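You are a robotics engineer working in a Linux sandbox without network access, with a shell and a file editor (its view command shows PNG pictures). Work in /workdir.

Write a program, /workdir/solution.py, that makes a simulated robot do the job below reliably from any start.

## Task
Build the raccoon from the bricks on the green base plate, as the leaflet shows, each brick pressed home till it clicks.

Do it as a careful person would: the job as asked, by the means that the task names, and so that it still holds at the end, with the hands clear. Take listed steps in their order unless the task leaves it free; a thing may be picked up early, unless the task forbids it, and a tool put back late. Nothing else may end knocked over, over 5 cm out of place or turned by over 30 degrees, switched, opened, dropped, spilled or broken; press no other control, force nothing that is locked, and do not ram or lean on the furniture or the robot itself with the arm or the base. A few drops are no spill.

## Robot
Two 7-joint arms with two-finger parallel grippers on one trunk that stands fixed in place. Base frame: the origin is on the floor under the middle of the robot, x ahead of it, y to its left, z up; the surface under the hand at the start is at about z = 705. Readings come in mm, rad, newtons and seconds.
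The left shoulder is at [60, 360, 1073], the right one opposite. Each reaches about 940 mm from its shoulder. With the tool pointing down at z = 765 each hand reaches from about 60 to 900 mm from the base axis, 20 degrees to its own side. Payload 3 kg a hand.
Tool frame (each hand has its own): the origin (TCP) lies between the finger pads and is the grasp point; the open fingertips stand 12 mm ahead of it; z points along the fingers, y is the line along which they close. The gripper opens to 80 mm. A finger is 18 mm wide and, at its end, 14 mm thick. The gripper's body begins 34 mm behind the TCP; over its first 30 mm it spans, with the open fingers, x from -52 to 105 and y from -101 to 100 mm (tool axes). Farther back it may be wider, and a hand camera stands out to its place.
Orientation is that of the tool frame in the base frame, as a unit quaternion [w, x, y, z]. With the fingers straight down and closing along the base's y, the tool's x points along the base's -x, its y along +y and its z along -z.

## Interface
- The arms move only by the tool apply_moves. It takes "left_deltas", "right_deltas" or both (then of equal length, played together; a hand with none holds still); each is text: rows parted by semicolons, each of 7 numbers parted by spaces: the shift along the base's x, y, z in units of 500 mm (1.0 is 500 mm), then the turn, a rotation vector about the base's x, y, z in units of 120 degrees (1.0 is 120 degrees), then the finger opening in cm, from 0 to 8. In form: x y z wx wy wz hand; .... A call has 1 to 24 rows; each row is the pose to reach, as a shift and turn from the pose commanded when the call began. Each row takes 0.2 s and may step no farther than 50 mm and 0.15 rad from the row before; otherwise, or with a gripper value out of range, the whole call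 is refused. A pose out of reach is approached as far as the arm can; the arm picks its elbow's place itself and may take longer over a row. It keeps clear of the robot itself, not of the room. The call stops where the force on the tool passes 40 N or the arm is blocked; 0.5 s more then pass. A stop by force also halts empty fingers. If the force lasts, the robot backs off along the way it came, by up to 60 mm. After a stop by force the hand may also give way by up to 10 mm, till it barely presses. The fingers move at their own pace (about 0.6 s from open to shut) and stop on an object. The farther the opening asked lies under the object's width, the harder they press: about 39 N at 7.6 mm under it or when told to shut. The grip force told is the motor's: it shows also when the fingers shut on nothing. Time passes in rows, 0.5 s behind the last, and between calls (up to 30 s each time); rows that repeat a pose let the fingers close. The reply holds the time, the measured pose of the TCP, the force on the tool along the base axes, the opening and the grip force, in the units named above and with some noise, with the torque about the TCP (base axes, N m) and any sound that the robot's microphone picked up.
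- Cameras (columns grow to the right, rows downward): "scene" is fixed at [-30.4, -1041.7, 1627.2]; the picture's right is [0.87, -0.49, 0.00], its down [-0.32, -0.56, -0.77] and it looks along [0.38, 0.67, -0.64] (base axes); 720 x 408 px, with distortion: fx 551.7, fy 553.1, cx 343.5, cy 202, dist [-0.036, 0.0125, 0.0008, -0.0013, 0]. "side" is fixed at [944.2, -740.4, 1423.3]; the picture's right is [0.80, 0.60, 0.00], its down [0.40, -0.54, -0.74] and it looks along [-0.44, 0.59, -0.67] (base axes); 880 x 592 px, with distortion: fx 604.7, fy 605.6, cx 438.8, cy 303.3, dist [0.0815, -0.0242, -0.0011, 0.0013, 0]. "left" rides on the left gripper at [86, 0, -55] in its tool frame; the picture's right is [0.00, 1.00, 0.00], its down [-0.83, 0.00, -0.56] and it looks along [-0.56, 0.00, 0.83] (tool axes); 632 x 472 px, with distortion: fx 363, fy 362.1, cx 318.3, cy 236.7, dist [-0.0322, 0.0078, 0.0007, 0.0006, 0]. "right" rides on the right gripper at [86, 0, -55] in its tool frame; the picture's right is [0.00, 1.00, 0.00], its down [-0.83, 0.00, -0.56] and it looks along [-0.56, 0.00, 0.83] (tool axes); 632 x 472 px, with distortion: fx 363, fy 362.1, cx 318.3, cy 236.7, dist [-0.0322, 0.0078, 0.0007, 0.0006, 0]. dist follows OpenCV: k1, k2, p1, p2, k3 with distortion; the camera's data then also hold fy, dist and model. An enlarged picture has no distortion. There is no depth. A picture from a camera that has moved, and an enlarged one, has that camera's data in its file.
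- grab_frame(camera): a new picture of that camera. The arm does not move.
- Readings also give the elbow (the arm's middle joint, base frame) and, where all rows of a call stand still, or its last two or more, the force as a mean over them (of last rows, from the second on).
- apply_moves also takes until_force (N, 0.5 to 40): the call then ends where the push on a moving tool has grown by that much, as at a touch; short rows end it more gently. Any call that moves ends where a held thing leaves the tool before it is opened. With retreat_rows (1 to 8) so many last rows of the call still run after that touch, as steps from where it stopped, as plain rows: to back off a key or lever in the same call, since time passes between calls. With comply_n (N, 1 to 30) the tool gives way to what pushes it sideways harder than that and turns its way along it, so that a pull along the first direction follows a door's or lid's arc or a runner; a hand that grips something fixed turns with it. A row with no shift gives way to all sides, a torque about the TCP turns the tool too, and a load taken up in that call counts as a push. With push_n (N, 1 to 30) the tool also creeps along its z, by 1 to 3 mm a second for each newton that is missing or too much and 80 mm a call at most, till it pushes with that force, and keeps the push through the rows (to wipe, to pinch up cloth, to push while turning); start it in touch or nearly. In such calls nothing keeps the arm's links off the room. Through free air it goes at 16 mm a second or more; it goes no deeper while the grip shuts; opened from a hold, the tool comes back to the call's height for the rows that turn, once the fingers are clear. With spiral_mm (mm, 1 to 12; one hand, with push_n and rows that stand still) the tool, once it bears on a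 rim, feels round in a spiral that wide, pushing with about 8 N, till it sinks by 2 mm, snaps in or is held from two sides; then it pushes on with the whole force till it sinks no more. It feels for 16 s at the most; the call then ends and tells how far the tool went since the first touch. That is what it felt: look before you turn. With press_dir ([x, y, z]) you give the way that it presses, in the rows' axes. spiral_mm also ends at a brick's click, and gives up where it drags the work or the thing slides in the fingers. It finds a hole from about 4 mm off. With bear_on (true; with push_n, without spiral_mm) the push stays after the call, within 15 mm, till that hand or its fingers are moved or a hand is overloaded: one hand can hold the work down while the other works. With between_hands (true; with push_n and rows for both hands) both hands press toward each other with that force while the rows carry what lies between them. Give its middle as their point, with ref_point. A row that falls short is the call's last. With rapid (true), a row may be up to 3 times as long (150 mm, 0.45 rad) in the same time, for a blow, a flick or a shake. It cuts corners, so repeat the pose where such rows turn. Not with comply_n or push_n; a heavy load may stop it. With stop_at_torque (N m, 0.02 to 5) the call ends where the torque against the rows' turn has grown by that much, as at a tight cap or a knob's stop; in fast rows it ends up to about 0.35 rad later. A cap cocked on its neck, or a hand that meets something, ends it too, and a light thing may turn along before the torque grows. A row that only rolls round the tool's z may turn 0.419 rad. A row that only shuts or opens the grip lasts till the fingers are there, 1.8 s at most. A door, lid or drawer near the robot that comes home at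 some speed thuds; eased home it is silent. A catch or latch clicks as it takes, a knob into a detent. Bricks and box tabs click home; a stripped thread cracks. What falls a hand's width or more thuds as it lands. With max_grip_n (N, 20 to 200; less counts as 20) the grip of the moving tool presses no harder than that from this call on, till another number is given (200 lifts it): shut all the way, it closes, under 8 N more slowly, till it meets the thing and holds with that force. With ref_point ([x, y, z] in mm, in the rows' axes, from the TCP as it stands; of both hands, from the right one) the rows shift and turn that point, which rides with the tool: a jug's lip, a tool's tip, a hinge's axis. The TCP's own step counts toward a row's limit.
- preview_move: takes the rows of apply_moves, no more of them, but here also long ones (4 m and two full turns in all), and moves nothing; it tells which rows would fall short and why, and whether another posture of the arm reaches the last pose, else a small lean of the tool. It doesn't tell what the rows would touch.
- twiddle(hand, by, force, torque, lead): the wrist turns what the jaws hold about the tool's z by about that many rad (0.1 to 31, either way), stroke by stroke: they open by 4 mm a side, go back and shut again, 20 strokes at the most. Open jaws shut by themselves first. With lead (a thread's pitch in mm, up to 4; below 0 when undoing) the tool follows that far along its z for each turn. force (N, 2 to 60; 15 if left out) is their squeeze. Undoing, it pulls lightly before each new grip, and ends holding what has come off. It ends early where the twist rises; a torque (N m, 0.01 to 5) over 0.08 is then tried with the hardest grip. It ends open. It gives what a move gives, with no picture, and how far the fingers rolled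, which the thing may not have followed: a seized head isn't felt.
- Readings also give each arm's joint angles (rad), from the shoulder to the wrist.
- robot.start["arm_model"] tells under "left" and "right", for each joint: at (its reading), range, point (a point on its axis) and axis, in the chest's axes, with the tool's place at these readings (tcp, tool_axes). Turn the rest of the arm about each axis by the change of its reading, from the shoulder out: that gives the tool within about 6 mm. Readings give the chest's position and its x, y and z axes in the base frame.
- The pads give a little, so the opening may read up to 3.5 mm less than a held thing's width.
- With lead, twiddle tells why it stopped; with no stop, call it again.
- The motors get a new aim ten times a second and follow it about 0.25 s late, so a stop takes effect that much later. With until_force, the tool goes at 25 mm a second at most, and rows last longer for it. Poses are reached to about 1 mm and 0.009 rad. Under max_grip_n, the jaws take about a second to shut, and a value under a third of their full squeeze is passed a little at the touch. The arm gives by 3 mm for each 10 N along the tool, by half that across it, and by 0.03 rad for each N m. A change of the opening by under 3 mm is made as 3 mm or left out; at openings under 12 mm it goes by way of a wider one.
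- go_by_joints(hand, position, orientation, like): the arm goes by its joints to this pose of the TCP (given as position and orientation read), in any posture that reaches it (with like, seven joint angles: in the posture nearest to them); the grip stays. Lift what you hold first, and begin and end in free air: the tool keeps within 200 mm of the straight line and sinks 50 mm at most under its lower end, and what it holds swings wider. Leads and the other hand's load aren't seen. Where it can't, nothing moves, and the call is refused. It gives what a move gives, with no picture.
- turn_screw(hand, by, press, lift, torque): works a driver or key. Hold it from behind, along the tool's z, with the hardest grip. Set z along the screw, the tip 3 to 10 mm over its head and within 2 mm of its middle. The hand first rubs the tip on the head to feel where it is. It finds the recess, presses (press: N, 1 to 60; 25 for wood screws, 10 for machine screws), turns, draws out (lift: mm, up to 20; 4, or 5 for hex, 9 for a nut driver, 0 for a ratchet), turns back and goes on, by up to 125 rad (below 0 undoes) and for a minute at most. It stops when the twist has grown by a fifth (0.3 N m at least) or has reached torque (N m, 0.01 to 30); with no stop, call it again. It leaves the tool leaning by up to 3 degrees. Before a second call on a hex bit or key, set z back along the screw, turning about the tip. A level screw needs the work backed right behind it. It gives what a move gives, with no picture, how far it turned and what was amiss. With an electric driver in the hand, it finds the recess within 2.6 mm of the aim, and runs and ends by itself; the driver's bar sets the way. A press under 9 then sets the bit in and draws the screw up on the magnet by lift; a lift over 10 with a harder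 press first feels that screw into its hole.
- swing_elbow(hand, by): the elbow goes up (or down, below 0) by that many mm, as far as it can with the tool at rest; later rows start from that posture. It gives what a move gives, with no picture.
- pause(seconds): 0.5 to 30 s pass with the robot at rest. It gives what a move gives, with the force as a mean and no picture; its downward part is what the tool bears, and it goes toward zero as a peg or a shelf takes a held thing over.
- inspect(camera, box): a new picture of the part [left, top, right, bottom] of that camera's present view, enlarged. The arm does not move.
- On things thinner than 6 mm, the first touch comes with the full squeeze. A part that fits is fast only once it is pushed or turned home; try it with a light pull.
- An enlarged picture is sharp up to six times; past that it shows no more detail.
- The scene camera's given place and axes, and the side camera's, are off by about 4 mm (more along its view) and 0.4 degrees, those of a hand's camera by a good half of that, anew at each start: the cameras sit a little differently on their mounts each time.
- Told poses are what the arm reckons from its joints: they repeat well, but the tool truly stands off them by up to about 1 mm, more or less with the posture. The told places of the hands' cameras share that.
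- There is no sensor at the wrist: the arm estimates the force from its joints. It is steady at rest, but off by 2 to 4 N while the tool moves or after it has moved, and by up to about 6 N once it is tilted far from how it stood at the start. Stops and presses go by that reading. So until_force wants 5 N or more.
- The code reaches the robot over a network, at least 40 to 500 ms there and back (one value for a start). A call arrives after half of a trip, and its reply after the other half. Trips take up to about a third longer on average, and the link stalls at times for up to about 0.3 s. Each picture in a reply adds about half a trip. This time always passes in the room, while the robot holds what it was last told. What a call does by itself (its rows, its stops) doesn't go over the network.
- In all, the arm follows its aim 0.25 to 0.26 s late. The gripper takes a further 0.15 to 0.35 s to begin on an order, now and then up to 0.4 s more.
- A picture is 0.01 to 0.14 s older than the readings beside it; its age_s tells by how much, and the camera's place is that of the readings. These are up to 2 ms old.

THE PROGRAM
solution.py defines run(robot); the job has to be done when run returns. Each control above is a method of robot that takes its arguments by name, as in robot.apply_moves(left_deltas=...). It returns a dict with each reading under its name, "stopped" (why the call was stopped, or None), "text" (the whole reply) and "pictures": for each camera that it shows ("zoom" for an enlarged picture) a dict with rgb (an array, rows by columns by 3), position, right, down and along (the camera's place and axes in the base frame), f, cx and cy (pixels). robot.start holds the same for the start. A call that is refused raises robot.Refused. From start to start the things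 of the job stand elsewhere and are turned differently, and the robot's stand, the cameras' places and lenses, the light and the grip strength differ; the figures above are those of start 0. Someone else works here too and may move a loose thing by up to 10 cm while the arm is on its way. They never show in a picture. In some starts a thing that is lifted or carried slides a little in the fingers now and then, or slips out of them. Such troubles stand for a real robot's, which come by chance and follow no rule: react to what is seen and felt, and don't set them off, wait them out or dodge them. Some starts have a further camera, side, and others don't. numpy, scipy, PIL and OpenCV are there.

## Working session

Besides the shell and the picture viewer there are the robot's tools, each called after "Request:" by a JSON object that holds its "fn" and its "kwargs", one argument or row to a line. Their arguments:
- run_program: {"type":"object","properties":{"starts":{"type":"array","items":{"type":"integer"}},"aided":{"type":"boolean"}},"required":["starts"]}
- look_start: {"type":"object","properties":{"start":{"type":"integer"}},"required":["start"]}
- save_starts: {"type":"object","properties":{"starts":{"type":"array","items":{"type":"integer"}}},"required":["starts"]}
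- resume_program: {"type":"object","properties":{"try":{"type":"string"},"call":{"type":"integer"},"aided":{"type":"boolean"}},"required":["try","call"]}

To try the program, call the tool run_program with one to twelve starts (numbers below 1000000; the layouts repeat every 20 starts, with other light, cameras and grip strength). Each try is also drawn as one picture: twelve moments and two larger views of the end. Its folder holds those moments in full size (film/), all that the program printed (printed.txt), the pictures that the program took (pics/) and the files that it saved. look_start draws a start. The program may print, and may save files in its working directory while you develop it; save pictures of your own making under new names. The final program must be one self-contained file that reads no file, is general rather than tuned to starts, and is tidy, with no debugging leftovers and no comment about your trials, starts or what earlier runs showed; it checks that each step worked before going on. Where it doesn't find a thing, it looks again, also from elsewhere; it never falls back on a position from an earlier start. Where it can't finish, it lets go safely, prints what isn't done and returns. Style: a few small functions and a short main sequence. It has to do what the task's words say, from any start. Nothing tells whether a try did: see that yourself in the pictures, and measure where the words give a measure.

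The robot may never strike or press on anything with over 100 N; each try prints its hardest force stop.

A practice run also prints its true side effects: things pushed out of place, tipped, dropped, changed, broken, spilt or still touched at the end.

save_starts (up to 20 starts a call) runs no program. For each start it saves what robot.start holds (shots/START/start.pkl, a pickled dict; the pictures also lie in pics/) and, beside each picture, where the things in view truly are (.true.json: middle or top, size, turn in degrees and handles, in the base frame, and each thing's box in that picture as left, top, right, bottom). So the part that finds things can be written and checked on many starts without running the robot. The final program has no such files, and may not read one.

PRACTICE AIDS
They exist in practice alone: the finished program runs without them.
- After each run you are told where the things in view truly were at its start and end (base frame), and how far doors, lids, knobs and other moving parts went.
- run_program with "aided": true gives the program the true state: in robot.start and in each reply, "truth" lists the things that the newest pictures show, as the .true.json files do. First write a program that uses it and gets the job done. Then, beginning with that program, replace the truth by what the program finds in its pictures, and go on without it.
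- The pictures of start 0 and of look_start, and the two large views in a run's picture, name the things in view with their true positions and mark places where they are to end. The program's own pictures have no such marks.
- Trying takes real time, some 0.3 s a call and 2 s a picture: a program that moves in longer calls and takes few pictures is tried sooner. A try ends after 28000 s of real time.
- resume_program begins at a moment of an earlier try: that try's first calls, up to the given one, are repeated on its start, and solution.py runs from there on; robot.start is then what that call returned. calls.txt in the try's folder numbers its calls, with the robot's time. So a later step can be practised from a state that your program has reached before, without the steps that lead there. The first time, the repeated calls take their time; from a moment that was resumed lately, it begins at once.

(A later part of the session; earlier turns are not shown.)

```bash
cd /workdir; cat src/50*.py
```

```text
# ---------------------------------------------------------------- building

GRIP_HEIGHT, GRIP_OPENING = 20.5, 42.0
ENTERED = 3.8  # a brick lower than this over its seat has begun to slide onto the studs
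NUDGES = [(0, 0), (0, 0), (0.5, 0), (-0.5, 0), (0, 0.4), (0, -0.4), (0.9, 0), (-0.9, 0), (0, 0)]
Plan = namedtuple("Plan", "cost hand brick grip opening goal")  # grip: the hand's pose on the brick


def strain(hand, pose):
    """How awkward a pose is for an arm."""
    reach = norm(hand.outward(pose))
    return (hand.wrist(pose) / 2) ** 4 + ((reach - 450) / 250) ** 4 + 10 * (reach < 235) + 5 * (hand.side * pose[1, 3] < -300)


def plans(hands, site, step):
    """Every way to take a brick for a step and set it in its place, with a cost."""
    seat = site.pose @ step.pose
    twins = {"slope": 1, "2x2": 4}.get(step.kind, 2)
    built = site.obstacles(seat)
    for brick in site.suitable(step):
        points = site.obstacles(brick.pose, brick)
        for twin, flip, along, opening in product(range(twins), (0, np.pi), (0, -3, 3, -6, 6), (GRIP_OPENING, 37)):
            goal = seat @ turn(Z * 2 * np.pi * twin / twins)
            for quarter in range(1 + (step.kind == "2x2")):
                grip = turn(Z * quarter * np.pi / 2) @ shift([along + 3 * (step.kind == "slope"), 0, GRIP_HEIGHT]) @ turn(Z * flip)
                room = min(clearance(brick.pose @ grip, opening, points), clearance(goal @ grip, 32, built))
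                for hand in hands * int(room > 0.5):
                    cost = max(0, 3 - room) * 2 + abs(along) / 2 + (GRIP_OPENING - opening) / 2
                    yield Plan(cost + strain(hand, brick.pose @ grip) + strain(hand, goal @ grip), hand, brick, grip, opening, goal)


def free_spots(site, near):
    """The roomiest places between those where bricks have lain on one level."""
    spots = np.array([(a + b) / 2 for a, b in product(site.spots, repeat=2) if norm(a - b) < 200 and abs(a[2] - b[2]) < 3.5])
    others = np.vstack([corners(site.parts(), 0)] + [corners([(SHAPES[b.kind], b.pose)], 0) for b in site.loose])
    room = norm(spots[:, None, :2] - others[:, :2], axis=2).min(1)
    return spots[np.argsort(norm(spots - near[:3, 3], axis=1) / 10 - np.minimum(room, 60))[:3]]


def loose_grips(brick):
    """Ways to take a brick from above however it lies, as (cost, the hand's pose, the width)."""
    shape = SHAPES[brick.kind]
    for axis, sign in product(range(brick.kind == "slope", 3), (1, -1)):
        across = sign * brick.pose[:3, axis]
        frame = shift(apply(brick.pose, Z * HEIGHT / 2 + X * 6 * (brick.kind == "slope")))
        frame[:3, :3] = np.column_stack([unit(np.cross(across, Z)), across, unit(Z - across[2] * across)])
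        points = apply(inv(frame) @ brick.pose, shape.hull)
        low, high = points.min(0), points.max(0)
        for along, depth in product(np.linspace(-1, 1, 5), (8, 3, -0.5, -4)):
            if abs(across[2]) < 0.4 and high[1] - low[1] < 66 and high[2] - depth > low[2] + 17:
                place = [along * (min(high[0], -low[0]) - 8), (low[1] + high[1]) / 2, high[2] - depth]
                yield abs(along) + (8 - depth) / 3 + 3 * (axis == 2) + 8 * abs(across[2]), frame @ shift(place), high[1] - low[1]


def resting(brick, spot, yaw):
    """The pose of a brick that is moved to a spot and turned."""
    pose = turn(Z * yaw) @ shift(-brick.pose[:3, 3]) @ brick.pose
    points = apply(pose, SHAPES[brick.kind].hull)
    return shift(spot - [*points[:, :2].mean(0), points[:, 2].min()]) @ pose


def side_plans(hands, site, brick):
    """Every way to lift a brick out of a bad place, if need be by its upper edge, and lay it down elsewhere."""
    points = site.obstacles(brick.pose, brick)
    spots = [(spot, site.obstacles(shift(spot), brick)) for spot in free_spots(site, brick.pose)]
    for (cost, pose, width), spare in product(loose_grips(brick), (10, 5)):
        room, grip = clearance(pose, width + spare, points), inv(brick.pose) @ pose
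        cost += max(0, 2 - room) * 4 + (10 - spare) / 3
        for (spot, around), quarter in product(spots if room > -3 else (), range(4)):
            goal = resting(brick, spot, quarter * np.pi / 2 - heading(pose))
            tight = max(0, 6 - min(clearance(goal @ grip, width + spare, around),
                                   clearance(goal @ shift(Z * GRIP_HEIGHT), GRIP_OPENING, around)))
            for hand in hands:
                yield Plan(cost + tight + strain(hand, pose) + strain(hand, goal @ grip), hand, brick, grip, width + spare, goal)


def choose(hands, site, options):
    """The cheapest plan that the arms can carry out, or None."""
    refused = []
    for plan in sorted(options, key=lambda plan: plan.cost):
        ends = plan.brick.pose @ plan.grip, plan.goal @ plan.grip
        outline = np.concatenate([[100 * plan.hand.side], *(np.r_[end[:3, 3] / 20, end[:2, 0] * 5] for end in ends)])
        if len(refused) > 15 or any(norm(outline - other) < 2 for other in refused):
            continue
        make_way(hands[plan.hand is hands[0]], site, *ends)
        outer = way_up(plan.hand, site, ends[0])[1]
        if clearance(outer, plan.opening, site.obstacles(outer)) > 5 and all(reachable(plan.hand, site, end) for end in ends):
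            DEBUG("plan", plan.brick.kind, plan.hand.name, "cost %.1f" % plan.cost, plan.grip[:3, 3], plan.opening, "wrist", np.degrees([plan.hand.wrist(end) for end in ends]), "r %.0f" % norm(plan.hand.outward(ends[0])), "refused", len(refused))
            return plan
        DEBUG("NOTE refused", plan.hand.name, ends[0][:3, 3], _S["reply"]["text"][:200])
        refused.append(outline)


def sight_load(hand, site):
    """Measures how the brick sits between the fingers. Tells whether it is seen there."""
    shape = hand.load[0][0]
    view = hand.look(corners([(shape, hand.pose @ hand.held())], 9))
    for tilts, drops in (([0], [0]), (np.arange(-0.5, 0.51, 0.07), (-6, -3, 0, 3, 6))):
        guesses = [([(shape, np.eye(4))], hand.pose @ shift(Z * drop) @ turn(Y * tilt) @ hand.held())
                   for tilt in tilts for drop in drops]
        fit = locate(view, guesses, 8, [4, 2, 4, 0.005, 0.1, 0.005], hand.fingers() + site.parts(), tries=6)
        DEBUG("  load q %.2f" % fit.quality, "moved", to_six(inv(hand.pose @ hand.held()) @ fit.pose) * DEG) if fit.quality < 0.7 or norm(to_six(inv(hand.pose @ hand.held()) @ fit.pose) * DEG) > 2 else 0
        if fit.quality > GOOD_FIT + 0.1:
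            break
    SNAP("load", view, [(shape, fit.pose)], hand.fingers() + site.parts())
    held = inv(hand.pose) @ fit.pose
    if len(shape.studs) <= 4 and abs(held[0, 2]) < 0.03:  # on a short brick so small a tilt cannot be told from none
        held[:3, :3] = turn(-Y * held[0, 2])[:3, :3] @ held[:3, :3]
    if fit.quality > GOOD_FIT:
        hand.load = [(shape, inv(hand.camera) @ held)]
    return fit.quality > GOOD_FIT


def sight_model(hand, site, reach):
    """Measures where the plate stands. Gives the picture, or None if it is not near where it was."""
    view, fit = fit_plate(hand, site, [site.pose], reach)
    if fit:
        DEBUG("  plate moved", to_six(inv(site.pose) @ fit.pose) * DEG) if norm(to_six(inv(site.pose) @ fit.pose) * DEG) > 5 else 0
        site.pose = fit.pose
        return view


def take(site, plan):
    """Looks at the plan's brick from close by and grips it."""
    hand, shape = plan.hand, SHAPES[plan.brick.kind]
    if not travel(hand, site, plan.brick.pose @ plan.grip @ shift(Z * 34), grip=plan.opening) and hand.stopped:
        raise Setback("the hand met something on its way")
    site.loose = [brick for brick in site.loose if brick is not plan.brick]
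    view = hand.look(corners([(shape, plan.brick.pose)], 14))
    fit = locate(view, [([(shape, np.eye(4))], plan.brick.pose)], 7, [5, 5, 3, 0.003, 0.003, 0.1], hand.covers())
    DEBUG("  hover q %.2f" % fit.quality, to_six(inv(plan.brick.pose) @ fit.pose) * DEG, "z %.1f" % fit.pose[2, 3])
    SNAP("hover", view, [(shape, fit.pose)], hand.covers())
    if fit.quality < GOOD_FIT + 0.05:
        raise Setback("the brick is no longer where it was seen")
    goal = fit.pose @ plan.grip
    hand.move(goal @ shift(Z * 22))
    if not hand.move(goal, stride=3, until_force=9):
        tips = product((-6, 0, 6), np.outer((-1, 1), plan.opening / 2 + np.array([4, 8, 12])).ravel(), [-11.5])
        site.bumps.append(apply(hand.pose, list(tips)))
        raise Setback("the fingers met something beside the brick")
    hand.move(grip=0)
    if abs(hand.opening + 0.8 - np.ptp(shape.hull @ plan.grip[:3, 1])) > (2.5 if plan.brick.shade is not None else 6):
        raise Setback("the fingers missed the brick")
    hand.load, site.bumps = [(shape, inv(hand.camera) @ inv(plan.grip))], []


def let_go(hand, opening=GRIP_OPENING, rise=40):
    hand.load = []
    hand.move(shift(-0.3 * np.clip(hand.force[2], 0, 7) * Z) @ hand.pose, pressing=True)
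    hand.move(grip=opening, pressing=True)
    hand.move(shift(Z * rise) @ hand.aim, pressing=True)


def lay_down(hand, site, goal):
    """Lays the held brick down loose."""
    travel(hand, site, shift(Z * 34) @ goal @ inv(hand.held()))
    sight_load(hand, site)
    hand.move(shift(Z * 8) @ goal @ inv(hand.held()))
    hand.move(shift(Z * -6) @ goal @ inv(hand.held()), stride=2, until_force=6)
    let_go(hand, hand.opening + 8, 30)


def move_aside(hands, site, bricks):
    """Moves one of these bricks to a roomy place."""
    plan = choose(hands, site, [plan for brick in bricks for plan in side_plans(hands, site, brick)])
    if plan is None:
        raise Setback("the brick cannot be reached")
    take(site, plan)
    lay_down(plan.hand, site, plan.goal)
    survey(plan.hand, site, *plan.goal[:2, 3])


def topple_plan(hands, site, brick):
    """The hand and the path by which its fingertips roll a lying brick over, if there is room for that."""
    points, up = apply(brick.pose, SHAPES[brick.kind].hull), brick.pose[:3, 2]
    floor, top = points[:, 2].min(), points[:, 2].max()
    others = site.obstacles(brick.pose)
    for way in [-up] if abs(up[2]) < 0.5 else [brick.pose[:3, 1], -brick.pose[:3, 1]] if up[2] < 0 else []:
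        way = unit(way * [1, 1, 0])
        frame = shift([*apply(brick.pose, Z * HEIGHT / 2)[:2], floor]) @ turn(Z * np.arctan2(way[1], way[0]))
        local, around = apply(inv(frame), points), apply(inv(frame), others)
        pivot = local[local[:, 2] < 2, 0].max() * X
        contact = np.array([local[:, 0].min(), 0, top - floor - 8]) - pivot
        arc = np.array([apply(turn(Y * angle), contact) + pivot for angle in np.linspace(0, min(1.3, 45 / norm(contact)), 9)])
        arc[:, 2] = np.maximum.accumulate(arc[:, 2])
        tips = [arc[0] + [-4, 0, 30], arc[0] + [-4, 0, -2], *arc, arc[-1] + 30 * Z]
        swept = (abs(around[:, 1]) < local[:, 1].max() + 5) & (around[:, 0] > arc[0, 0] - 28) & (around[:, 0] < pivot[0] + top - floor + 8)
        for hand, flip in sorted(product(hands, (0, np.pi)), key=lambda pair: strain(pair[0], frame @ turn(Z * pair[1]))):
            path = [frame @ shift(tip + [-9, 0, 12]) @ turn(Z * flip) for tip in tips]
            if floor < site.table() + 10 and not swept.any() and min(clearance(pose, 0, others) for pose in path) > 3 and reachable(hand, site, path[1]):
                return hand, path


def set_right(hands, site, brick):
    """Takes a stray brick one step nearer to standing upright in a free place."""
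    plan = topple_plan(hands, site, brick)
    if plan is None:
        return move_aside(hands, site, [brick])
    hand, path = plan
    DEBUG("NOTE topple", brick.kind, hand.name, brick.pose[2, :3], path[1][:3, 3], path[-2][:3, 3])
    make_way(hands[hand is hands[0]], site, path[0])
    if travel(hand, site, path[0], grip=0) and hand.move(path[1], stride=4, until_force=9):
        hand.move(*path[1:], stride=4)
    survey(hand, site, *brick.pose[:2, 3])


def press(hand, force, done):
    """Pushes down in small steps until done() or the force is reached. Tells whether done()."""
    start, inward = hand.aim, -unit(hand.outward(hand.pose))
    for depth in np.arange(1, 14) * 1.3:
        if done() or hand.stopped or hand.force[2] > force:
            break
        hand.move(shift(0.04 * hand.force[2] * inward - depth * Z) @ start, pressing=True)  # the arm yields outward
        DEBUG("    press F", hand.force, hand.sounds[-1], "op", hand.opening)
    return done()


def set_down(hand, site, step):
    """Brings the held brick onto its studs, coming in beside its neighbour, and presses it."""
    def over(height, aside=0.0, nudge=(0, 0)):
        return site.pose @ shift([aside, 0, height]) @ step.pose @ inv(hand.held()) @ shift([*nudge, 0])

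    def gap():
        return (hand.pose @ hand.held() - site.pose @ step.pose)[2, 3]

    def done():
        return gap() < (1.5 if hand.clicks() > clicks else -2)

    clicks = hand.clicks()
    CHECK("carry", hand, site, over(60))
    travel(hand, site, over(60))
    for reach, way in ((8, [(25, 3), (11, 3), (11, 3)]), (4, [(6.5, 2), (6.5, 0)])):
        if not (sight_load(hand, site) and sight_model(hand, site, reach)):
            raise Setback("the brick or the plate is not where it should be")
        hand.move(*[over(*place) for place in way])
    for nudge in NUDGES:
        hand.move(*[over(6.5, 0, nudge)] * 2, pressing=True)
        hand.move(*[over(-1, 0, nudge)] * 2, stride=1.5, pressing=True)
        DEBUG("    touch F", hand.force, hand.sounds[-1])
        if press(hand, 13, done) and hand.clicks() > clicks:
            return
        sight_load(hand, site)
        sight_model(hand, site, 4)
        DEBUG("  PROBE", step.colour, step.kind, nudge, to_six(inv(site.pose @ step.pose) @ hand.pose @ hand.held()) * DEG, "F", hand.force, "held", to_six(hand.held())[:3])
        if gap() < ENTERED:
            press(hand, 27, done)
            return
    raise Setback("the brick does not find its studs")


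def height_over_seat(hand, site):
    """Looks at the newest brick of the model and gives how high it stands over its seat."""
    view = sight_model(hand, site, 8)
    if view:
        *rest, brick = site.parts()
        motion, quality, _ = align(view, [brick], brick[1], [1, 1, 3, 0.005, 0.005, 0.02], rest + hand.covers(), 2)
        off = to_six(inv(brick[1]) @ motion @ brick[1])
        DEBUG("  VERIFY q %.2f" % quality, off * DEG, "clicks", hand.clicks())
        SNAP("verify", view, [(brick[0], motion @ brick[1])], rest + hand.covers())
        if quality > GOOD_FIT - 0.05 and norm(off[:2]) < 2.5:
            return off[2]
    raise Setback("the brick is not on its studs")


def press_with_fingertips(hand, site):
    shape, pose = site.parts()[-1]
    top, clicks = apply(pose, shape.studs.mean(0) * [0.6, 1, 1]) + Z * (STUD_HEIGHT + 12), hand.clicks()
    touch = shift(top) @ turn(Z * heading(hand.aim))
    hand.move(grip=0)
    hand.move(shift(Z * 5) @ touch)
    press(hand, 29, lambda: hand.clicks() > clicks)
    DEBUG("  HARD fingertips", hand.clicks() > clicks, "F", hand.force, "z %.1f" % (hand.pose - touch)[2, 3])
    hand.move(shift(Z * 66) @ touch, grip=GRIP_OPENING)


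def put(hand, site, step):
    """Builds the held brick in, and checks by ear and eye that it is home."""
    clicks = hand.clicks()
    set_down(hand, site, step)
    DEBUG("  SEATED", step.colour, step.kind, hand.clicks() > clicks, "F", hand.force, "held", to_six(hand.held())[:3], "flip", np.sign(hand.held()[0, 0]))
    let_go(hand, rise=70)
    site.built.append((SHAPES[step.kind], step.pose))
    try:
        for presses in range(4):
            if height_over_seat(hand, site) < 1.6 and (hand.clicks() > clicks or presses == 3):
                site.todo.pop(0)
                return
            press_with_fingertips(hand, site)
        raise Setback("the brick does not go home")
    except Setback:
        site.built.pop()
        raise


def recover(hands, site):
    """After a setback: finds the plate anew, lays down what is held and looks where the trouble was."""
    hand = max(hands, key=lambda hand: hand.last_move)
    where = hand.pose[:2, 3]
    if hand.load:
        find_plate(hand, site)
        spot = free_spots(site, hand.pose)[0]
        lay_down(hand, site, shift(spot) @ turn(Z * heading(hand.pose @ hand.held())))
        where = spot[:2]
    else:
        hand.move(grip=GRIP_OPENING)
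    survey(hand, site, *where)


def add_brick(hands, site):
    """Builds the next brick in, clearing what stands in the way of that and recovering from setbacks."""
    step = site.todo[0]
    for attempt in range(14):
        CHECK("save")
        try:
            stray = search(hands, site, [step.kind])
            if stray:
                set_right(hands, site, stray)
                continue
            if not site.suitable(step):
                break
            plan = choose(hands, site, plans(hands, site, step))
            if plan is None:
                move_aside(hands, site, site.suitable(step))
                continue
            take(site, plan)
            plan.hand.load = [(shape, place @ inv(plan.goal) @ site.pose @ step.pose) for shape, place in plan.hand.load]
            return put(plan.hand, site, step)
        except Setback as setback:
            DEBUG("SETBACK", setback)
            recover(hands, site)
    raise Setback(f"the {step.colour} {step.kind} brick could not be built in")


def run(robot):
    sounds, site = [], Site()
    hands = [Hand(robot, name, sounds) for name in ("left", "right")]
    CHECK("start", robot, hands, site)
    try:
        make_way(hands[1], site)
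        find_plate(hands[0], site)
        for hand in hands:
            if not any(calibrate(hand, site) for _ in range(3)):
                raise Setback("the hand's camera does not make out the plate")
            make_way(hand, site)
        search(hands, site, SHAPES)
        DEBUG("LOOSE", len(site.loose), " ".join("%s:%.2f" % (b.kind, b.shade) for b in site.loose))
        site.spots = [brick.pose[:3, 3] for brick in site.loose]
        while site.todo:
            add_brick(hands, site)
    except Setback as setback:
        print("Not done:", setback)
    for hand in hands:
        make_way(hand, site)
    CHECK("end", robot, site)
```

```bash
cd /workdir; cat dev/debug.py dev/drops.py dev/build.py dev/logs.sh dev/vt.py dev/mont.py; ls runs | tail -20
```

```text
# ================= development only
import os, time, pickle
np.set_printoptions(precision=2, suppress=True, linewidth=220)
_S = dict(n=0, t=0.0, truth=None, robot=None, reply=None)
_VERBOSE = 2


def DEBUG(*args):
    with open("log.txt", "a") as f:
        print("[%5.1f #%d]" % (_S["t"], _S.get("calls", 0)), *args, file=f)


def SNAP(tag, view, parts, covers=(), mask=None):
    _S["n"] += 1
    im = np.ascontiguousarray((255 * (view.rgb[..., ::-1] / 255) ** .65).astype("uint8"))
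    if mask is not None:
        im[mask] = im[mask] // 2 + np.uint8([127, 0, 127])
    if parts:
        e = visible_edges(view, parts, covers)
        if len(e.points):
            _, _, q = match_edges(view, e, max(.9, .25 * view.scale(e.points.mean(0))))
            for p, qq in zip(view.project(e.points), q):
                cv2.circle(im, tuple(int(v * 16) for v in p), 14, (0, 255, 255) if qq > .4 else (0, 0, 255), -1, cv2.LINE_AA, 4)
    cv2.putText(im, "%d %s t=%.0f" % (_S["n"], tag, _S["t"]), (5, 25), 0, .8, (255, 0, 0), 2)
    cv2.imwrite("s%03d_c%d_%s.jpg" % (_S["n"], _S.get("calls", 0), tag), im, [cv2.IMWRITE_JPEG_QUALITY, 80])


def _pack(v):
    return dict(rgb=v.rgb.astype("uint8"), position=v.pose[:3, 3], right=v.pose[:3, 0], down=v.pose[:3, 1], along=v.pose[:3, 2], f=v.f, cx=v.centre[0] + .5, cy=v.centre[1] + .5)


def _spy(robot):
    for name in ("apply_moves", "inspect", "preview_move", "pause", "go_by_joints", "swing_elbow"):
        def wrapped(_f=getattr(robot, name), _n=name, **kw):
            r = _f(**kw)
            _S["t"] = r.get("time", _S["t"]); _S["reply"] = r; _S["calls"] = _S.get("calls", 0) + 1
            if r.get("heard") and _n != "apply_moves": DEBUG("heard in", _n, r.get("heard"))
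            if r.get("truth"): _S["truth"] = r["truth"]
            return r
        try:
            setattr(robot, name, wrapped)
        except Exception as e:
            print("cannot wrap", name, e)


def CHECK(what, *a):
    if what == "start":
        _spy(a[0]); _S["truth0"] = a[0].start.get("truth"); _S["t0"] = time.time(); _S["hands"], _S["site"] = a[1:3]
    elif what == "save":
        hands, site = _S["hands"], _S["site"]
        name = {id(v): k for k, v in SHAPES.items()}
        d = dict(calls=_S.get("calls", 0), hands=[dict(aim=h.aim, grip=h.grip, load=[(name[id(s)], p) for s, p in h.load], camera=h.camera, mount_error=h.mount_error,
                 first=dict(position=h.lens.told[:3, 3], right=h.lens.told[:3, 0], down=h.lens.told[:3, 1], along=h.lens.told[:3, 2], f=h.lens.f, cx=h.lens.centre[0], cy=h.lens.centre[1], size=h.lens.size)) for h in hands],
                 pose=site.pose, done=len(RACCOON) - len(site.todo), loose=[tuple(b) for b in site.loose], spots=site.spots, bumps=site.bumps, strays=[])
        pickle.dump(d, open("state_%d.pkl" % d["calls"], "wb"))
    elif what == "carry":
        if "provoke" in globals(): provoke(*a)
    elif what == "stray":
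        v, point, site = a
        _S["stray"] = dict(first=_pack(v), point=point, pose=site.pose, done=len(site.built) - 1, loose=[tuple(b) for b in site.loose], lacks=[k for k in SHAPES if site.lacks(k) > 0], seconds=[], n=_S.get("calls"))
        _S["first"] = v
        pickle.dump(_S["stray"], open("stray_%d.pkl" % _S["stray"]["n"], "wb"))
        SNAP("stray", v, [])
    elif what == "second":
        v, kind, fit, covers = a
        _S["stray"]["seconds"].append(_pack(v)); _S["stray"]["truth"] = _S["truth"]
        pickle.dump(_S["stray"], open("stray_%d.pkl" % _S["stray"]["n"], "wb"))
        SNAP("first", _S["first"], [(SHAPES[kind], fit.pose)], covers); SNAP("second", v, [(SHAPES[kind], fit.pose)], covers)
    elif what == "experiment":
        if "experiment" in globals(): experiment(*a)
    elif what == "move":
        hand, goal, miss, arrived, options = a
        r = _S["reply"] or {}
        off = np.cross(unit(hand.outward(hand.pose)), hand.elbow - hand.shoulder)[2]
        with open("posture.txt", "a") as f: print(_S.get("calls", 0), hand.name, hand.pose[:3, 3].round(), "wrist %.0f" % np.degrees(hand.wrist(hand.pose)), "off %.0f" % off, hand.elbow.round(), np.array(hand.joints), file=f)
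        if not arrived or r.get("stopped") or r.get("heard") not in (None, "click"):
            extra = [l for l in r.get("text", "").split("\n") if not l.startswith(("left_", "right_", "chest", "time", "truth", "left joints", "right joints")) and len(l) < 400]
            DEBUG("  move #%d" % _S.get("calls", 0), hand.name, "goal", goal[:3, 3], "miss", miss * [1, 1, 1, 57.3, 57.3, 57.3], "F", hand.force, "op", hand.opening, options, extra)
    elif what == "brick":
        b = a[0]
        T = [t for t in _S["truth0"] or [] if "brick" in t["name"]]
        if T:
            t = min(T, key=lambda t: norm(np.array(t["centre"][:2]) - b.pose[:2, 3]))
            DEBUG("   ", b.kind, "shade %.2f" % b.shade, "<->", t["name"], b.pose[:3, 3] - [*t["centre"][:2], t["foot_top_z"][0]])
    elif what == "end":
        DEBUG("END todo", len(a[1].todo), "calls", _S.get("calls"), "real %.0f" % (time.time() - _S["t0"]), "cpu %.0f" % time.process_time())


def _restore(robot, blob):
    import base64
    d = pickle.loads(base64.b64decode(blob))
    hands, sounds = [], []
    for name, h in zip(("left", "right"), d["hands"]):
        hand = Hand.__new__(Hand)
        hand.robot, hand.name, hand.side = robot, name, 1 if name == "left" else -1
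        hand.shoulder = np.array([60, 360 * hand.side, 1073.])
        hand.read(robot.start); hand.sounds = sounds; hand.last_move = 0
        hand.aim, hand.grip, hand.camera, hand.mount_error = h["aim"], h["grip"], h["camera"], h["mount_error"]
        hand.load = [(SHAPES[k], p) for k, p in h["load"]]
        hand.lens = View(dict(h["first"], rgb=np.zeros((*h["first"]["size"][::-1], 3))))
        hands.append(hand)
    site = Site()
    site.spots, site.bumps = d.get("spots", [b[1][:3, 3] for b in d["loose"]]), d.get("bumps", [])
    site.pose = d["pose"]; site.loose = [Brick(*b) for b in d["loose"]]
    site.built += [(SHAPES[s.kind], s.pose) for s in RACCOON[:d["done"]]]; site.todo = list(RACCOON[d["done"]:])
    CHECK("start", robot, hands, site); _S["calls"] = d["calls"]
    return hands, site


DEG = np.array([1, 1, 1, 57.3, 57.3, 57.3])
def provoke(hand, site, goal):
    rng = _S.setdefault("rng", np.random.default_rng(int(site.pose[0, 3] * 1000)))
    todo = _S.setdefault("drops", set(rng.choice(14, 4, replace=False).tolist()))
    k = len(site.built) - 1
    if k not in todo: return
    todo.discard(k)
    hand.move(*way_up(hand, site, hand.aim))
    poses = hand.path([*way_up(hand, site, goal)[::-1], goal], 45, 0.14)[-22:] if 0 else hand.path([way_up(hand, site, goal)[-1], goal], 45, 0.14)[:22]
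    i = int(rng.integers(0, len(poses)))
    rows = hand.rows(poses)[hand.name + "_deltas"].split(";")
    rows = [r if j < i else r.rsplit(" ", 1)[0] + " 4.0" for j, r in enumerate(rows)] 
    hand.read(hand.call("apply_moves", **{hand.name + "_deltas": ";".join(rows + rows[-1:] * 2)}))
    hand.aim = hand.pose
    DEBUG("NOTE PROVOKED", k, RACCOON[k].kind, "row", i, "of", len(poses), poses[i][:3, 3])
    where = poses[min(i + 2, len(poses) - 1)]
    load, hand.load = hand.load, []
    hand.move(where, grip=0)
    hand.load = load
import sys,glob,re
mode=sys.argv[1] if len(sys.argv)>1 else 'dev'
src='\n\n'.join(open(f).read().strip('\n')+'\n' for f in sorted(glob.glob('/workdir/src/*.py')))
if mode=='final':
    src=''.join(l for l in src.splitlines(True) if not re.match(r'\s*(DEBUG|SNAP|CHECK)\(',l))
    assert 'DEBUG' not in src and 'SNAP' not in src
else:
    src+='\n\n'+open('/workdir/dev/debug.py').read()
    if len(sys.argv)>2: src+='\n\n'+open(sys.argv[2]).read()
if len(sys.argv)>3:
    import base64; src+='\n\nBLOB = %r\n'%base64.b64encode(open(sys.argv[3],'rb').read())
open('/workdir/solution.py','w').write(src)
compile(src,'solution.py','exec'); print(mode,len(src.splitlines()),'lines; longest',max(len(l) for l in src.splitlines()))
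#!/bin/bash
# usage: logs.sh runprefix  -> unusual lines
for d in /workdir/runs/$1_start*; do echo "== $(basename $d)"; grep -E 'SETBACK|HARD|END|move #|heard in|plate q|load q|plate moved|PROBE.*\((0\.|-|0, 0\.|0, -)|PROBE.* [4-9]\.[0-9]+ .*\] F|refused [1-9]|LOOSE ([0-9]|1[0-35-9]) |calibrate \w+ [0-3]|worst ([4-9]|[0-9][0-9])|NOTE' $d/log.txt | cut -c1-${2:-230}; done
import sys,glob,pickle,json,time
for f in sorted(glob.glob('/workdir/src/[12]*.py')): exec(open(f).read())
np.set_printoptions(precision=2,suppress=True,linewidth=200)
def undist(p):
    if 'dist' not in p: return p
    K=np.array([[p['f'],0,p['cx']],[0,p['fy'],p['cy']],[0,0,1]]); K2=K.copy(); K2[1,1]=p['f']
    m=cv2.initUndistortRectifyMap(K,np.array(p['dist'],float),None,K2,(632,472),cv2.CV_32FC1)
    return dict(p,rgb=cv2.remap(p['rgb'],*m,cv2.INTER_CUBIC,borderMode=cv2.BORDER_REPLICATE))
def loadpic(f):
    p=json.load(open(f[:-4]+'.json')); p['rgb']=cv2.imread(f)[...,::-1]; return undist(p)
def truth(s):
    T={}
    for f in glob.glob(f'/workdir/shots/{s%20}/pics/*.true.json'):
        for t in json.load(open(f))['things']: T[(t['name'],tuple(t['centre']))]=t
    return list(T.values())
def kind(t):
    n=t['name']
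    return 'slope' if 'sloped' in n else '2x%d'%dict(two=2,three=3,four=4,six=6)[n.split()[1].split('-')[2]]
def tpose(t): return shift([*t['centre'][:2],t['foot_top_z'][0]])@turn(Z*np.radians(t['yaw']))
def draw(view,parts,covers=(),k=2,crop=None,size=None):
    im=np.ascontiguousarray((255*(view.rgb[...,::-1]/255)**.65).astype('uint8')); im=cv2.resize(im,None,fx=k,fy=k,interpolation=cv2.INTER_CUBIC)
    e=visible_edges(view,parts,covers)
    if len(e.points)==0: return im if size is None else cv2.resize(im,size)
    px=(view.project(e.points)+.5)*k-.5
    _,_,q=match_edges(view,e,max(.9,.25*view.scale(e.points.mean(0))))
    for p,qq in zip(px,q): cv2.circle(im,tuple(int(v*16) for v in p),20,(0,255,255) if qq>.4 else (0,0,255),-1,cv2.LINE_AA,4)
    if crop:
        c=(px.min(0)+px.max(0))/2; r=np.ptp(px,axis=0).max()/2+crop
        im=cv2.getRectSubPix(im,(int(2*r),int(2*r)),tuple(c))
    return im if size is None else cv2.resize(im,size,interpolation=cv2.INTER_AREA)
def grid(ims,cols,f='/workdir/dev/a.jpg'):
    ims=list(ims)
    while len(ims)%cols: ims.append(ims[0]*0)
    cv2.imwrite(f,np.vstack([np.hstack(ims[i:i+cols]) for i in range(0,len(ims),cols)]))

LAST={}
def DEBUG(*a): pass
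def SNAP(*a): pass
def CHECK(w,*a): LAST[w]=a
DEG=np.array([1,1,1,57.3,57.3,57.3])
import cv2,numpy as np,sys
# mont.py out cols scale gain files...
out,cols,sc,gam=sys.argv[1],int(sys.argv[2]),float(sys.argv[3]),float(sys.argv[4])
ims=[cv2.imread(f) for f in sys.argv[5:]]
h,w=ims[0].shape[:2]; w,h=int(w*sc),int(h*sc)
ims=[cv2.resize(i,(w,h),interpolation=cv2.INTER_AREA if sc<1 else cv2.INTER_CUBIC) for i in ims]
while len(ims)%cols: ims.append(ims[0]*0)
im=np.vstack([np.hstack(ims[i:i+cols]) for i in range(0,len(ims),cols)])
cv2.imwrite(out,(255*(im/255.)**gam).astype('uint8'))
017_start13
017_start14
017_start15
017_start5
017_start6
017_start7
017_start8
017_start9
018_start0
019_start0
020_start1
020_start10
020_start11
020_start12
020_start8
020_start9
021_start2
021_start3
021_start4
021_start6
```

```bash
cd /workdir; grep -n "" runs/021_start2/log.txt | sed -n 1,140p | cut -c1-260; ls runs/021_start2/state*
```

```text
1:[ 22.9 #17] NOTE elbow left [498.1 -21.5 802.8] [ 335.9  345.9 1248. ] [-0.16  0.81  0.79  2.   -0.03  0.69 -0.3 ]
2:[ 24.4 #18] NOTE  now left [497.6 -22.  802.7] [ 290.1  261.1 1283.1] [ 0.3   0.62  0.31  1.98  0.52  0.77 -0.66]
3:[ 32.3 #23] calibrate left 4 [-1.74 -1.64 -0.77  0.    0.   -0.   -2.77 -0.29  1.51  0.  ] worst 0.6
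4:[ 51.0 #33] NOTE elbow right [ 485.4 -112.5  803.9] [ 301.9 -452.1 1273.1] [-0.62  0.74  0.95  2.31 -0.15  0.58 -0.27]
5:[ 52.5 #34] NOTE  now right [ 485.5 -112.8  804. ] [ 274.  -347.  1318.8] [-0.13  0.48  0.52  2.29  0.5   0.65 -0.72]
6:[ 60.5 #39] calibrate right 4 [-0.37 -0.22 -2.68 -0.   -0.   -0.    1.4  -1.77  1.36 -0.  ] worst 0.9
7:[ 70.7 #46] recognise 2x4 q 0.83 [468.75 300.22 710.27] spot [467.62 313.19 709.43]
8:[ 70.7 #46]     2x4 shade 0.49 <-> white two-by-four brick [-0.25  0.22 -0.73]
9:[ 70.7 #47] recognise 2x4 q 0.94 [538.98 231.28 710.81] spot [539.16 224.83 709.43]
10:[ 70.7 #47]     2x4 shade 0.06 <-> grey two-by-four brick [-0.02  0.28 -0.19]
11:[ 70.7 #48] recognise 2x2 q 0.93 [544.54 143.42 710.32] spot [544.49 142.08 709.43]
12:[ 70.7 #48]     2x2 shade 0.39 <-> white two-by-two brick [ 0.54  0.42 -0.68]
13:[ 70.7 #49] recognise 2x2 q 0.89 [540.29 317.26 711.18] spot [539.58 316.24 709.43]
14:[ 70.7 #49]     2x2 shade 0.46 <-> white two-by-two brick [-0.71  0.26  0.18]
15:[ 70.7 #50] recognise 2x6 q 0.86 [400.3  289.44 709.9 ] spot [398.39 323.88 709.43]
16:[ 70.7 #50]     2x6 shade -1.00 <-> black two-by-six brick [ 0.3   0.44 -1.1 ]
17:[ 70.7 #51] recognise slope q 0.86 [399.79 179.94 711.06] spot [398.49 178.23 709.43]
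18:[ 70.7 #51]     slope shade -1.05 <-> black two-by-two sloped brick [0.79 0.94 0.06]
19:[ 70.7 #52] recognise 2x3 q 0.88 [470.6  207.38 709.69] spot [469.7  213.19 709.43]
20:[ 70.7 #52]     2x3 shade -0.95 <-> black two-by-three brick [-0.4   0.38 -1.31]
21:[ 81.9 #59] recognise 2x6 q 0.85 [ 495.8  -287.93  710.64] spot [ 495.03 -283.9   709.43]
22:[ 81.9 #59]     2x6 shade -0.06 <-> grey two-by-six brick [ 0.8  -1.93 -0.36]
23:[ 81.9 #60] recognise slope q 0.89 [ 594.59 -406.08  710.1 ] spot [ 593.7  -406.76  709.43]
24:[ 81.9 #60]     slope shade -0.10 <-> grey two-by-two sloped brick [ 1.59 -2.08 -0.9 ]
25:[ 81.9 #61] recognise slope q 0.76 [ 556.96 -257.09  710.92] spot [ 554.56 -260.12  709.43]
26:[ 81.9 #61]     slope shade 0.08 <-> grey two-by-two sloped brick [ 1.96 -2.09 -0.08]
27:[ 81.9 #62] recognise slope q 0.29 [ 680.02 -771.87  709.73] spot [ 686.02 -764.71  709.43]
28:[ 81.9 #63] recognise 2x3 q 0.88 [ 414.36 -282.86  710.56] spot [ 410.07 -284.27  709.43]
29:[ 81.9 #63]     2x3 shade -1.05 <-> black two-by-three brick [ 1.36 -1.86 -0.44]
30:[ 81.9 #64] recognise slope q 0.78 [ 473.06 -459.63  713.12] spot [ 471.57 -462.34  709.43]
31:[ 81.9 #64]     slope shade -0.83 <-> black two-by-two sloped brick [ 1.06 -1.63  2.12]
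32:[ 81.9 #65] recognise 2x2 q 0.88 [ 549.04 -319.77  710.46] spot [ 549.2  -318.08  709.43]
33:[ 81.9 #65]     2x2 shade -1.00 <-> black two-by-two brick [ 1.04 -1.77 -0.54]
34:[ 81.9 #66] recognise slope q 0.83 [ 450.66 -534.17  706.92] spot [ 450.18 -534.95  709.43]
35:[ 81.9 #66]     slope shade -0.85 <-> black two-by-two sloped brick [ 1.66 -1.17  1.92]
36:[ 81.9 #67] recognise slope q 0.19 [ 715.57 -762.42  709.63] spot [ 705.85 -769.39  709.43]
37:[ 81.9 #68] recognise slope q 0.34 [ 675.06 -776.94  708.57] spot [ 666.85 -770.71  709.43]
38:[ 81.9 #68] LOOSE 14 2x4:0.49 2x4:0.06 2x2:0.39 2x2:0.46 2x6:-1.00 slope:-1.05 2x3:-0.95 2x6:-0.06 slope:-0.10 slope:0.08 2x3:-1.05 slope:-0.83 2x2:-1.00 slope:-0.85
39:[ 81.9 #70] plan 2x3 right cost 0.0 [ 0.   0.  20.5] 42.0 wrist [-13.02  -0.12] r 363 refused 0
40:[ 92.3 #73]   hover q 0.93 [ 0.23  0.62  0.88 -0.03 -0.03  0.01] z 711.4
41:[105.8 #86]     touch F [-2.5 -2.5 11.6] None
42:[106.6 #87]     press F [-3.  -3.1 14.2] None op 30.7
43:[106.6 #89]   PROBE black 2x3 (0, 0) [ 0.26 -0.05  2.93 -0.13  0.06 -0.01] F [-3.  -3.1 14.2] held [ -0.07  -0.67 -20.61]
44:[107.7 #90]     press F [-1.  -1.7 16.7] None op 30.7
45:[108.5 #91]     press F [-1.1 -0.1 14.4] click op 30.7
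46:[108.5 #91]   SEATED black 2x3 True F [-1.1 -0.1 14.4] held [ -0.07  -0.67 -20.61] flip 1.0
47:[111.7 #95]   VERIFY q 0.84 [ 0.35 -0.03 -0.17 -0.04 -0.27  0.06] clicks 1
48:[116.5 #99] plan 2x3 left cost 0.1 [ 0.   0.  20.5] 42.0 wrist [-22.62  -3.38] r 438 refused 0
49:[121.2 #102]   hover q 0.84 [ 0.1   0.53  0.81 -0.03 -0.01  0.02] z 710.5
50:[135.8 #115]     touch F [-1.8  1.5  9.4] None
51:[136.6 #116]     press F [-1.9  1.1 12.9] None op 30.7
52:[137.4 #117]     press F [-2.7  1.9 15.3] None op 30.7
53:[137.4 #119]   PROBE black 2x3 (0, 0) [-0.05  0.08  2.84 -0.15 -0.06 -0.08] F [-2.7  1.9 15.3] held [  0.5   -0.72 -20.64]
54:[138.5 #120]     press F [-1.1  1.5 16.5] None op 30.7
55:[139.3 #121]     press F [ 0.   1.1 15.3] None op 30.7
56:[140.1 #122]     press F [-1.   2.1 17. ] click op 30.7
57:[140.1 #122]   SEATED black 2x3 True F [-1.   2.1 17. ] held [  0.5   -0.72 -20.64] flip -1.0
58:[143.4 #126]   VERIFY q 0.86 [ 0.22  0.05  0.5  -0.22 -0.16 -0.04] clicks 2
59:[148.5 #130] plan 2x2 right cost 0.5 [ 0.   0.  20.5] 42.0 wrist [-75.05 -83.31] r 491 refused 0
60:[152.4 #133]   hover q 0.93 [-0.12  0.5   1.   -0.03 -0.02 -0.03] z 711.5
61:[166.8 #146]     touch F [-0.6 -2.9 10.3] None
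62:[167.6 #147]     press F [-0.4 -1.6 12.3] None op 30.7
63:[168.3 #148]     press F [-1.5 -1.7 10.2] None op 30.7
64:[169.1 #149]     press F [-3.3 -3.6 14.5] None op 30.7
65:[169.1 #151]   PROBE black 2x2 (0, 0) [-0.11  0.05  0.28  0.2  -0.26 -0.09] F [-3.3 -3.6 14.5] held [ -0.76  -0.54 -20.44]
66:[170.3 #152]     press F [-2.7 -3.  14.3] None op 30.7
67:[171.1 #153]     press F [-3.5 -3.4 17.1] None op 30.7
68:[171.8 #154]     press F [-5.  -4.9 21.8] None op 30.7
69:[172.6 #155]     press F [-4.5 -2.8 24.7] None op 30.7
70:[173.4 #156]     press F [-4.3 -5.5 26.9] None op 30.7
71:[174.2 #157]     press F [-3.5 -4.8 28.3] None op 30.7
72:[174.2 #157]   SEATED black 2x2 False F [-3.5 -4.8 28.3] held [ -0.76  -0.54 -20.44] flip 1.0
73:[177.2 #161]   VERIFY q 0.81 [ 0.14  0.08 -0.22  0.12  0.01  0.04] clicks 2
74:[180.4 #164]     press F [-0.8 -0.5  0.1] None op 0.0
75:[181.2 #165]     press F [-1.1 -0.1  1.3] None op 0.0
76:[182.0 #166]     press F [-1.   0.1  0.9] None op 0.0
77:[182.8 #167]     press F [ 0.5 -0.1 -0.3] None op 0.0
78:[183.6 #168]     press F [-1.  -1.3  2.3] None op 0.0
79:[184.3 #169]     press F [-1.7 -1.9  5.2] None op 0.0
80:[185.1 #170]     press F [-2.3 -2.6  7.7] None op 0.0
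81:[185.9 #171]     press F [-0.2 -1.6 11.2] None op 0.0
82:[186.7 #172]     press F [-1.2 -2.5 13.9] None op 0.0
83:[187.4 #173]     press F [-2.  -3.1 16.6] None op 0.0
84:[188.2 #174]     press F [-3.2 -4.3 21.2] None op 0.0
85:[189.0 #175]     press F [-4.3 -4.9 24.3] None op 0.0
86:[189.8 #176]     press F [-4.9 -5.6 26.8] None op 0.0
87:[189.8 #176]   HARD fingertips False F [-4.9 -5.6 26.8] z -0.3
88:[191.3 #178]   VERIFY q 0.83 [ 0.07  0.05 -0.16  0.08  0.01  0.08] clicks 2
89:[194.9 #181]     press F [-0.5 -1.1  1.4] None op 0.0
90:[195.7 #182]     press F [ 0.2 -0.3  0.8] None op 0.0
91:[196.5 #183]     press F [ 0.   0.2 -0.4] None op 0.0
92:[197.3 #184]     press F [-0.5 -1.3 -0.2] None op 0.0
93:[198.1 #185]     press F [-0.1  0.7  1.5] None op 0.0
94:[198.8 #186]     press F [-1.3 -0.5  6.2] None op 0.0
95:[199.6 #187]     press F [ 0.1 -1.4  8.5] None op 0.0
96:[200.4 #188]     press F [-0.7 -2.2 11.1] None op 0.0
97:[201.2 #189]     press F [-0.7 -0.8 14.6] None op 0.0
98:[202.0 #190]     press F [-1.7 -1.6 17.6] None op 0.0
99:[202.7 #191]     press F [-2.4 -2.2 20.6] None op 0.0
100:[203.5 #192]     press F [-4.2 -3.7 25.9] None op 0.0
101:[204.3 #193]     press F [-4.7 -4.1 28.2] None op 0.0
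102:[204.3 #193]   HARD fingertips False F [-4.7 -4.1 28.2] z -0.8
103:[205.8 #195]   VERIFY q 0.82 [ 0.1   0.06 -0.23  0.12  0.02 -0.06] clicks 2
104:[209.6 #198]     press F [ 0.5 -0.5  0.4] None op 0.0
105:[210.4 #199]     press F [ 1.  -0.3  0.3] None op 0.0
106:[211.2 #200]     press F [ 0.2 -1.1  1.5] None op 0.0
107:[211.9 #201]     press F [0.2 0.2 1.1] None op 0.0
108:[212.7 #202]     press F [-0.1 -0.2  3.1] None op 0.0
109:[213.5 #203]     press F [ 1.  -1.1  6.3] None op 0.0
110:[214.3 #204]     press F [ 0.4 -1.6  8.8] None op 0.0
111:[215.1 #205]     press F [-1.  -2.9 13.8] None op 0.0
112:[215.8 #206]     press F [-1.7 -3.5 16.2] None op 0.0
113:[216.6 #207]     press F [-2.5 -4.2 19.1] None op 0.0
114:[217.4 #208]     press F [-4.3 -5.5 24.5] None op 0.0
115:[218.2 #209]     press F [-4.6 -5.9 26.5] None op 0.0
116:[218.9 #210]     press F [-5.3 -6.5 29.3] None op 0.0
117:[218.9 #210]   HARD fingertips False F [-5.3 -6.5 29.3] z -0.5
118:[220.4 #212]   VERIFY q 0.83 [-0.01  0.07 -0.03  0.12  0.04 -0.02] clicks 2
119:[220.4 #214] plan 2x6 right cost 0.4 [ 0.   0.  20.5] 42.0 wrist [ 34.81 -88.03] r 442 refused 0
120:[225.6 #217]   hover q 0.82 [ 0.59  0.51  0.76 -0.01  0.08  0.  ] z 711.4
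121:[231.4 #221] NOTE elbow right [ 495.5 -287.6  805.3] [ 232.  -466.2 1329. ] [-0.87  0.48  0.9   2.51 -0.89  0.48 -0.76]
122:[233.1 #222] NOTE  now right [ 495.5 -287.2  805.5] [ 226.  -368.1 1353.9] [-0.2   0.28  0.31  2.57 -0.28  0.3  -1.19]
123:[242.6 #231]     touch F [-2.1 -3.   9.7] None
124:[243.3 #232]     press F [-0.3 -2.  11.8] None op 30.7
125:[244.1 #233]     press F [-1.3 -3.4 16.4] None op 30.7
126:[244.1 #235]   PROBE grey 2x6 (0, 0) [-0.05  0.12  3.07  0.11 -0.1   0.06] F [-1.3 -3.4 16.4] held [  0.69  -0.77 -19.62]
127:[245.3 #236]     press F [-2.1 -3.8 18.8] None op 30.7
128:[246.1 #237]     press F [-2.2 -2.2 21.2] None op 30.7
129:[246.8 #238]     press F [-1.8 -1.9 20.8] None op 30.7
130:[247.6 #239]     press F [-2.3 -3.  24.5] click op 30.7
131:[247.6 #239]   SEATED grey 2x6 True F [-2.3 -3.  24.5] held [  0.69  -0.77 -19.62] flip 1.0
132:[250.8 #243]   VERIFY q 0.87 [ 0.13  0.06 -0.17  0.15 -0.08 -0.01] clicks 3
133:[255.7 #247] plan 2x2 left cost 0.5 [ 0.   0.  20.5] 42.0 wrist [-24.53  83.8 ] r 531 refused 0
134:[260.8 #250]   hover q 0.85 [-0.51  0.1  -0.26  0.05 -0.    0.05] z 710.1
135:[276.0 #263]     touch F [-1.4  1.2  9.5] None
136:[276.8 #264]     press F [-2.   1.8 11.7] None op 30.7
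137:[277.6 #265]     press F [-2.   3.  11.1] None op 30.7
138:[278.4 #266]     press F [-2.2  3.5 11.9] click op 30.7
139:[278.4 #266]   SEATED white 2x2 True F [-2.2  3.5 11.9] held [ -0.33   0.23 -19.85] flip 1.0
140:[281.7 #270]   VERIFY q 0.88 [-0.3  -0.01  0.34  0.04 -0.16  0.11] clicks 4
runs/021_start2/state_126.pkl
runs/021_start2/state_212.pkl
runs/021_start2/state_243.pkl
runs/021_start2/state_270.pkl
runs/021_start2/state_296.pkl
runs/021_start2/state_328.pkl
runs/021_start2/state_356.pkl
runs/021_start2/state_382.pkl
runs/021_start2/state_403.pkl
runs/021_start2/state_472.pkl
runs/021_start2/state_496.pkl
runs/021_start2/state_526.pkl
runs/021_start2/state_556.pkl
runs/021_start2/state_585.pkl
runs/021_start2/state_605.pkl
runs/021_start2/state_636.pkl
runs/021_start2/state_656.pkl
runs/021_start2/state_68.pkl
runs/021_start2/state_682.pkl
runs/021_start2/state_703.pkl
runs/021_start2/state_723.pkl
runs/021_start2/state_741.pkl
runs/021_start2/state_763.pkl
runs/021_start2/state_785.pkl
runs/021_start2/state_807.pkl
runs/021_start2/state_827.pkl
runs/021_start2/state_846.pkl
runs/021_start2/state_870.pkl
runs/021_start2/state_893.pkl
runs/021_start2/state_914.pkl
runs/021_start2/state_95.pkl
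```

```bash
cd /workdir; ls runs/021_start2 | grep -v -E '^s[0-9]|state_|stray_'; sed -n 140,160p runs/021_start2/calls.txt | cut -c1-250; cat dev/e6.py; cat runs/021_start2/printed.txt | head -30
```

```text
calls.txt
film
film.png
log.txt
pics
posture.txt
printed.txt
solution.py
140 161.2 s inspect
141 162.5 s apply_moves
142 162.6 s inspect
143 162.7 s inspect
144 163.8 s apply_moves
145 164.8 s apply_moves
146 166.8 s apply_moves
147 167.6 s apply_moves
148 168.3 s apply_moves
149 169.1 s apply_moves
150 169.2 s inspect
151 169.4 s inspect
152 170.3 s apply_moves
153 171.1 s apply_moves
154 171.8 s apply_moves
155 172.6 s apply_moves
156 173.4 s apply_moves
157 174.2 s apply_moves
158 174.9 s apply_moves
159 176.1 s apply_moves
160 177.2 s apply_moves
def run(robot):
    sounds, site = [], Site()
    hands = [Hand(robot, name, sounds) for name in ("left", "right")]
    CHECK("start", robot, hands, site)
    h = hands[1]
    def rep(tag):
        r = _S["reply"]; e = np.array(r["right_elbow"]); n = np.cross(Z, unit((h.pose[:3, 3] - h.shoulder) * [1, 1, 0]))
        print(tag, "tcp", h.pose[:3, 3].round(), "wrist %.0f" % np.degrees(h.wrist(h.pose)), "elbow", e.round(), "off %.0f" % ((e - h.shoulder) @ n), np.round(r["right_joint angles"], 2))
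    def scan():
        for z in (731, 760, 790, 830, 870):
            out = []
            for yaw in (-45, 45, 135):
                best = None
                for r in (300, 280, 265, 250, 235, 220, 200):
                    g = shift([60 + r, -380, z]) @ turn(Z * np.radians(yaw))
                    if h.can_reach(shift([400, -380, z]) @ turn(Z * np.radians(yaw)), g): best = r
                    else: break
                out.append(best)
            print("  z", z, out)
    h.move(shift([400, -380, 830]) @ turn(Z * np.radians(45))); rep("in")
    for z, r in ((760, 240), (731, 220), (760, 220), (790, 240), (830, 265), (870, 280), (870, 340)):
        h.move(shift([60 + r, -380, z + 25]) @ turn(Z * np.radians(45))); rep("near")
    for by in (-30, -40):
        h.read(h.call("swing_elbow", hand="right", by=by)); rep("swing %d" % by)
    h.read(h.call("swing_elbow", hand="right", by=200)); rep("up")
    for x, y, yaw in [(450, -380, 135), (450, -380, 180), (450, -100, 45), (450, -100, -45), (450, -380, -90), (450, -100, 135), (450, -380, 45), (330, -380, 45), (450, -380, 45)]:
        h.move(shift([x, y, 850]) @ turn(Z * np.radians(yaw))); rep("mv")
    h.read(h.call("swing_elbow", hand="right", by=200)); rep("up")
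    h.read(h.call("swing_elbow", hand="right", by=200)); rep("up")
Not done: the black slope brick could not be built in
```

```bash
cd /workdir; cat > solution.py <<'EOF'
import numpy as np
def run(robot):
    def show(r, tag):
        print(tag, r.get("time"), "heard", r.get("heard"), r["right_position"], r["right_ft_force"], r["right_opening"], r.get("stopped"))
        print("    ", [l for l in r["text"].split("\n") if not l.startswith(("left_", "right_", "chest", "time", "truth"))and len(l)<300])
        for t in r.get("truth") or []:
            if "plate" in t["name"] or ("black two-by-two brick" == t["name"]): print("      ", t)
    show(robot.start, "start")
    def mv(dz, g=0.0):
        return robot.apply_moves(right_deltas="0 0 %.5f 0 0 0 %.1f" % (dz / 500, g))
    for i in range(5):
        show(mv(-1.3), "down")
    show(robot.pause(seconds=1), "pause")
    show(robot.grab_frame(camera="right"), "pic")
    for i in range(8):
        show(mv(2.0), "up")
    show(robot.grab_frame(camera="right"), "pic")
EOF
```

```text
(no output)
```

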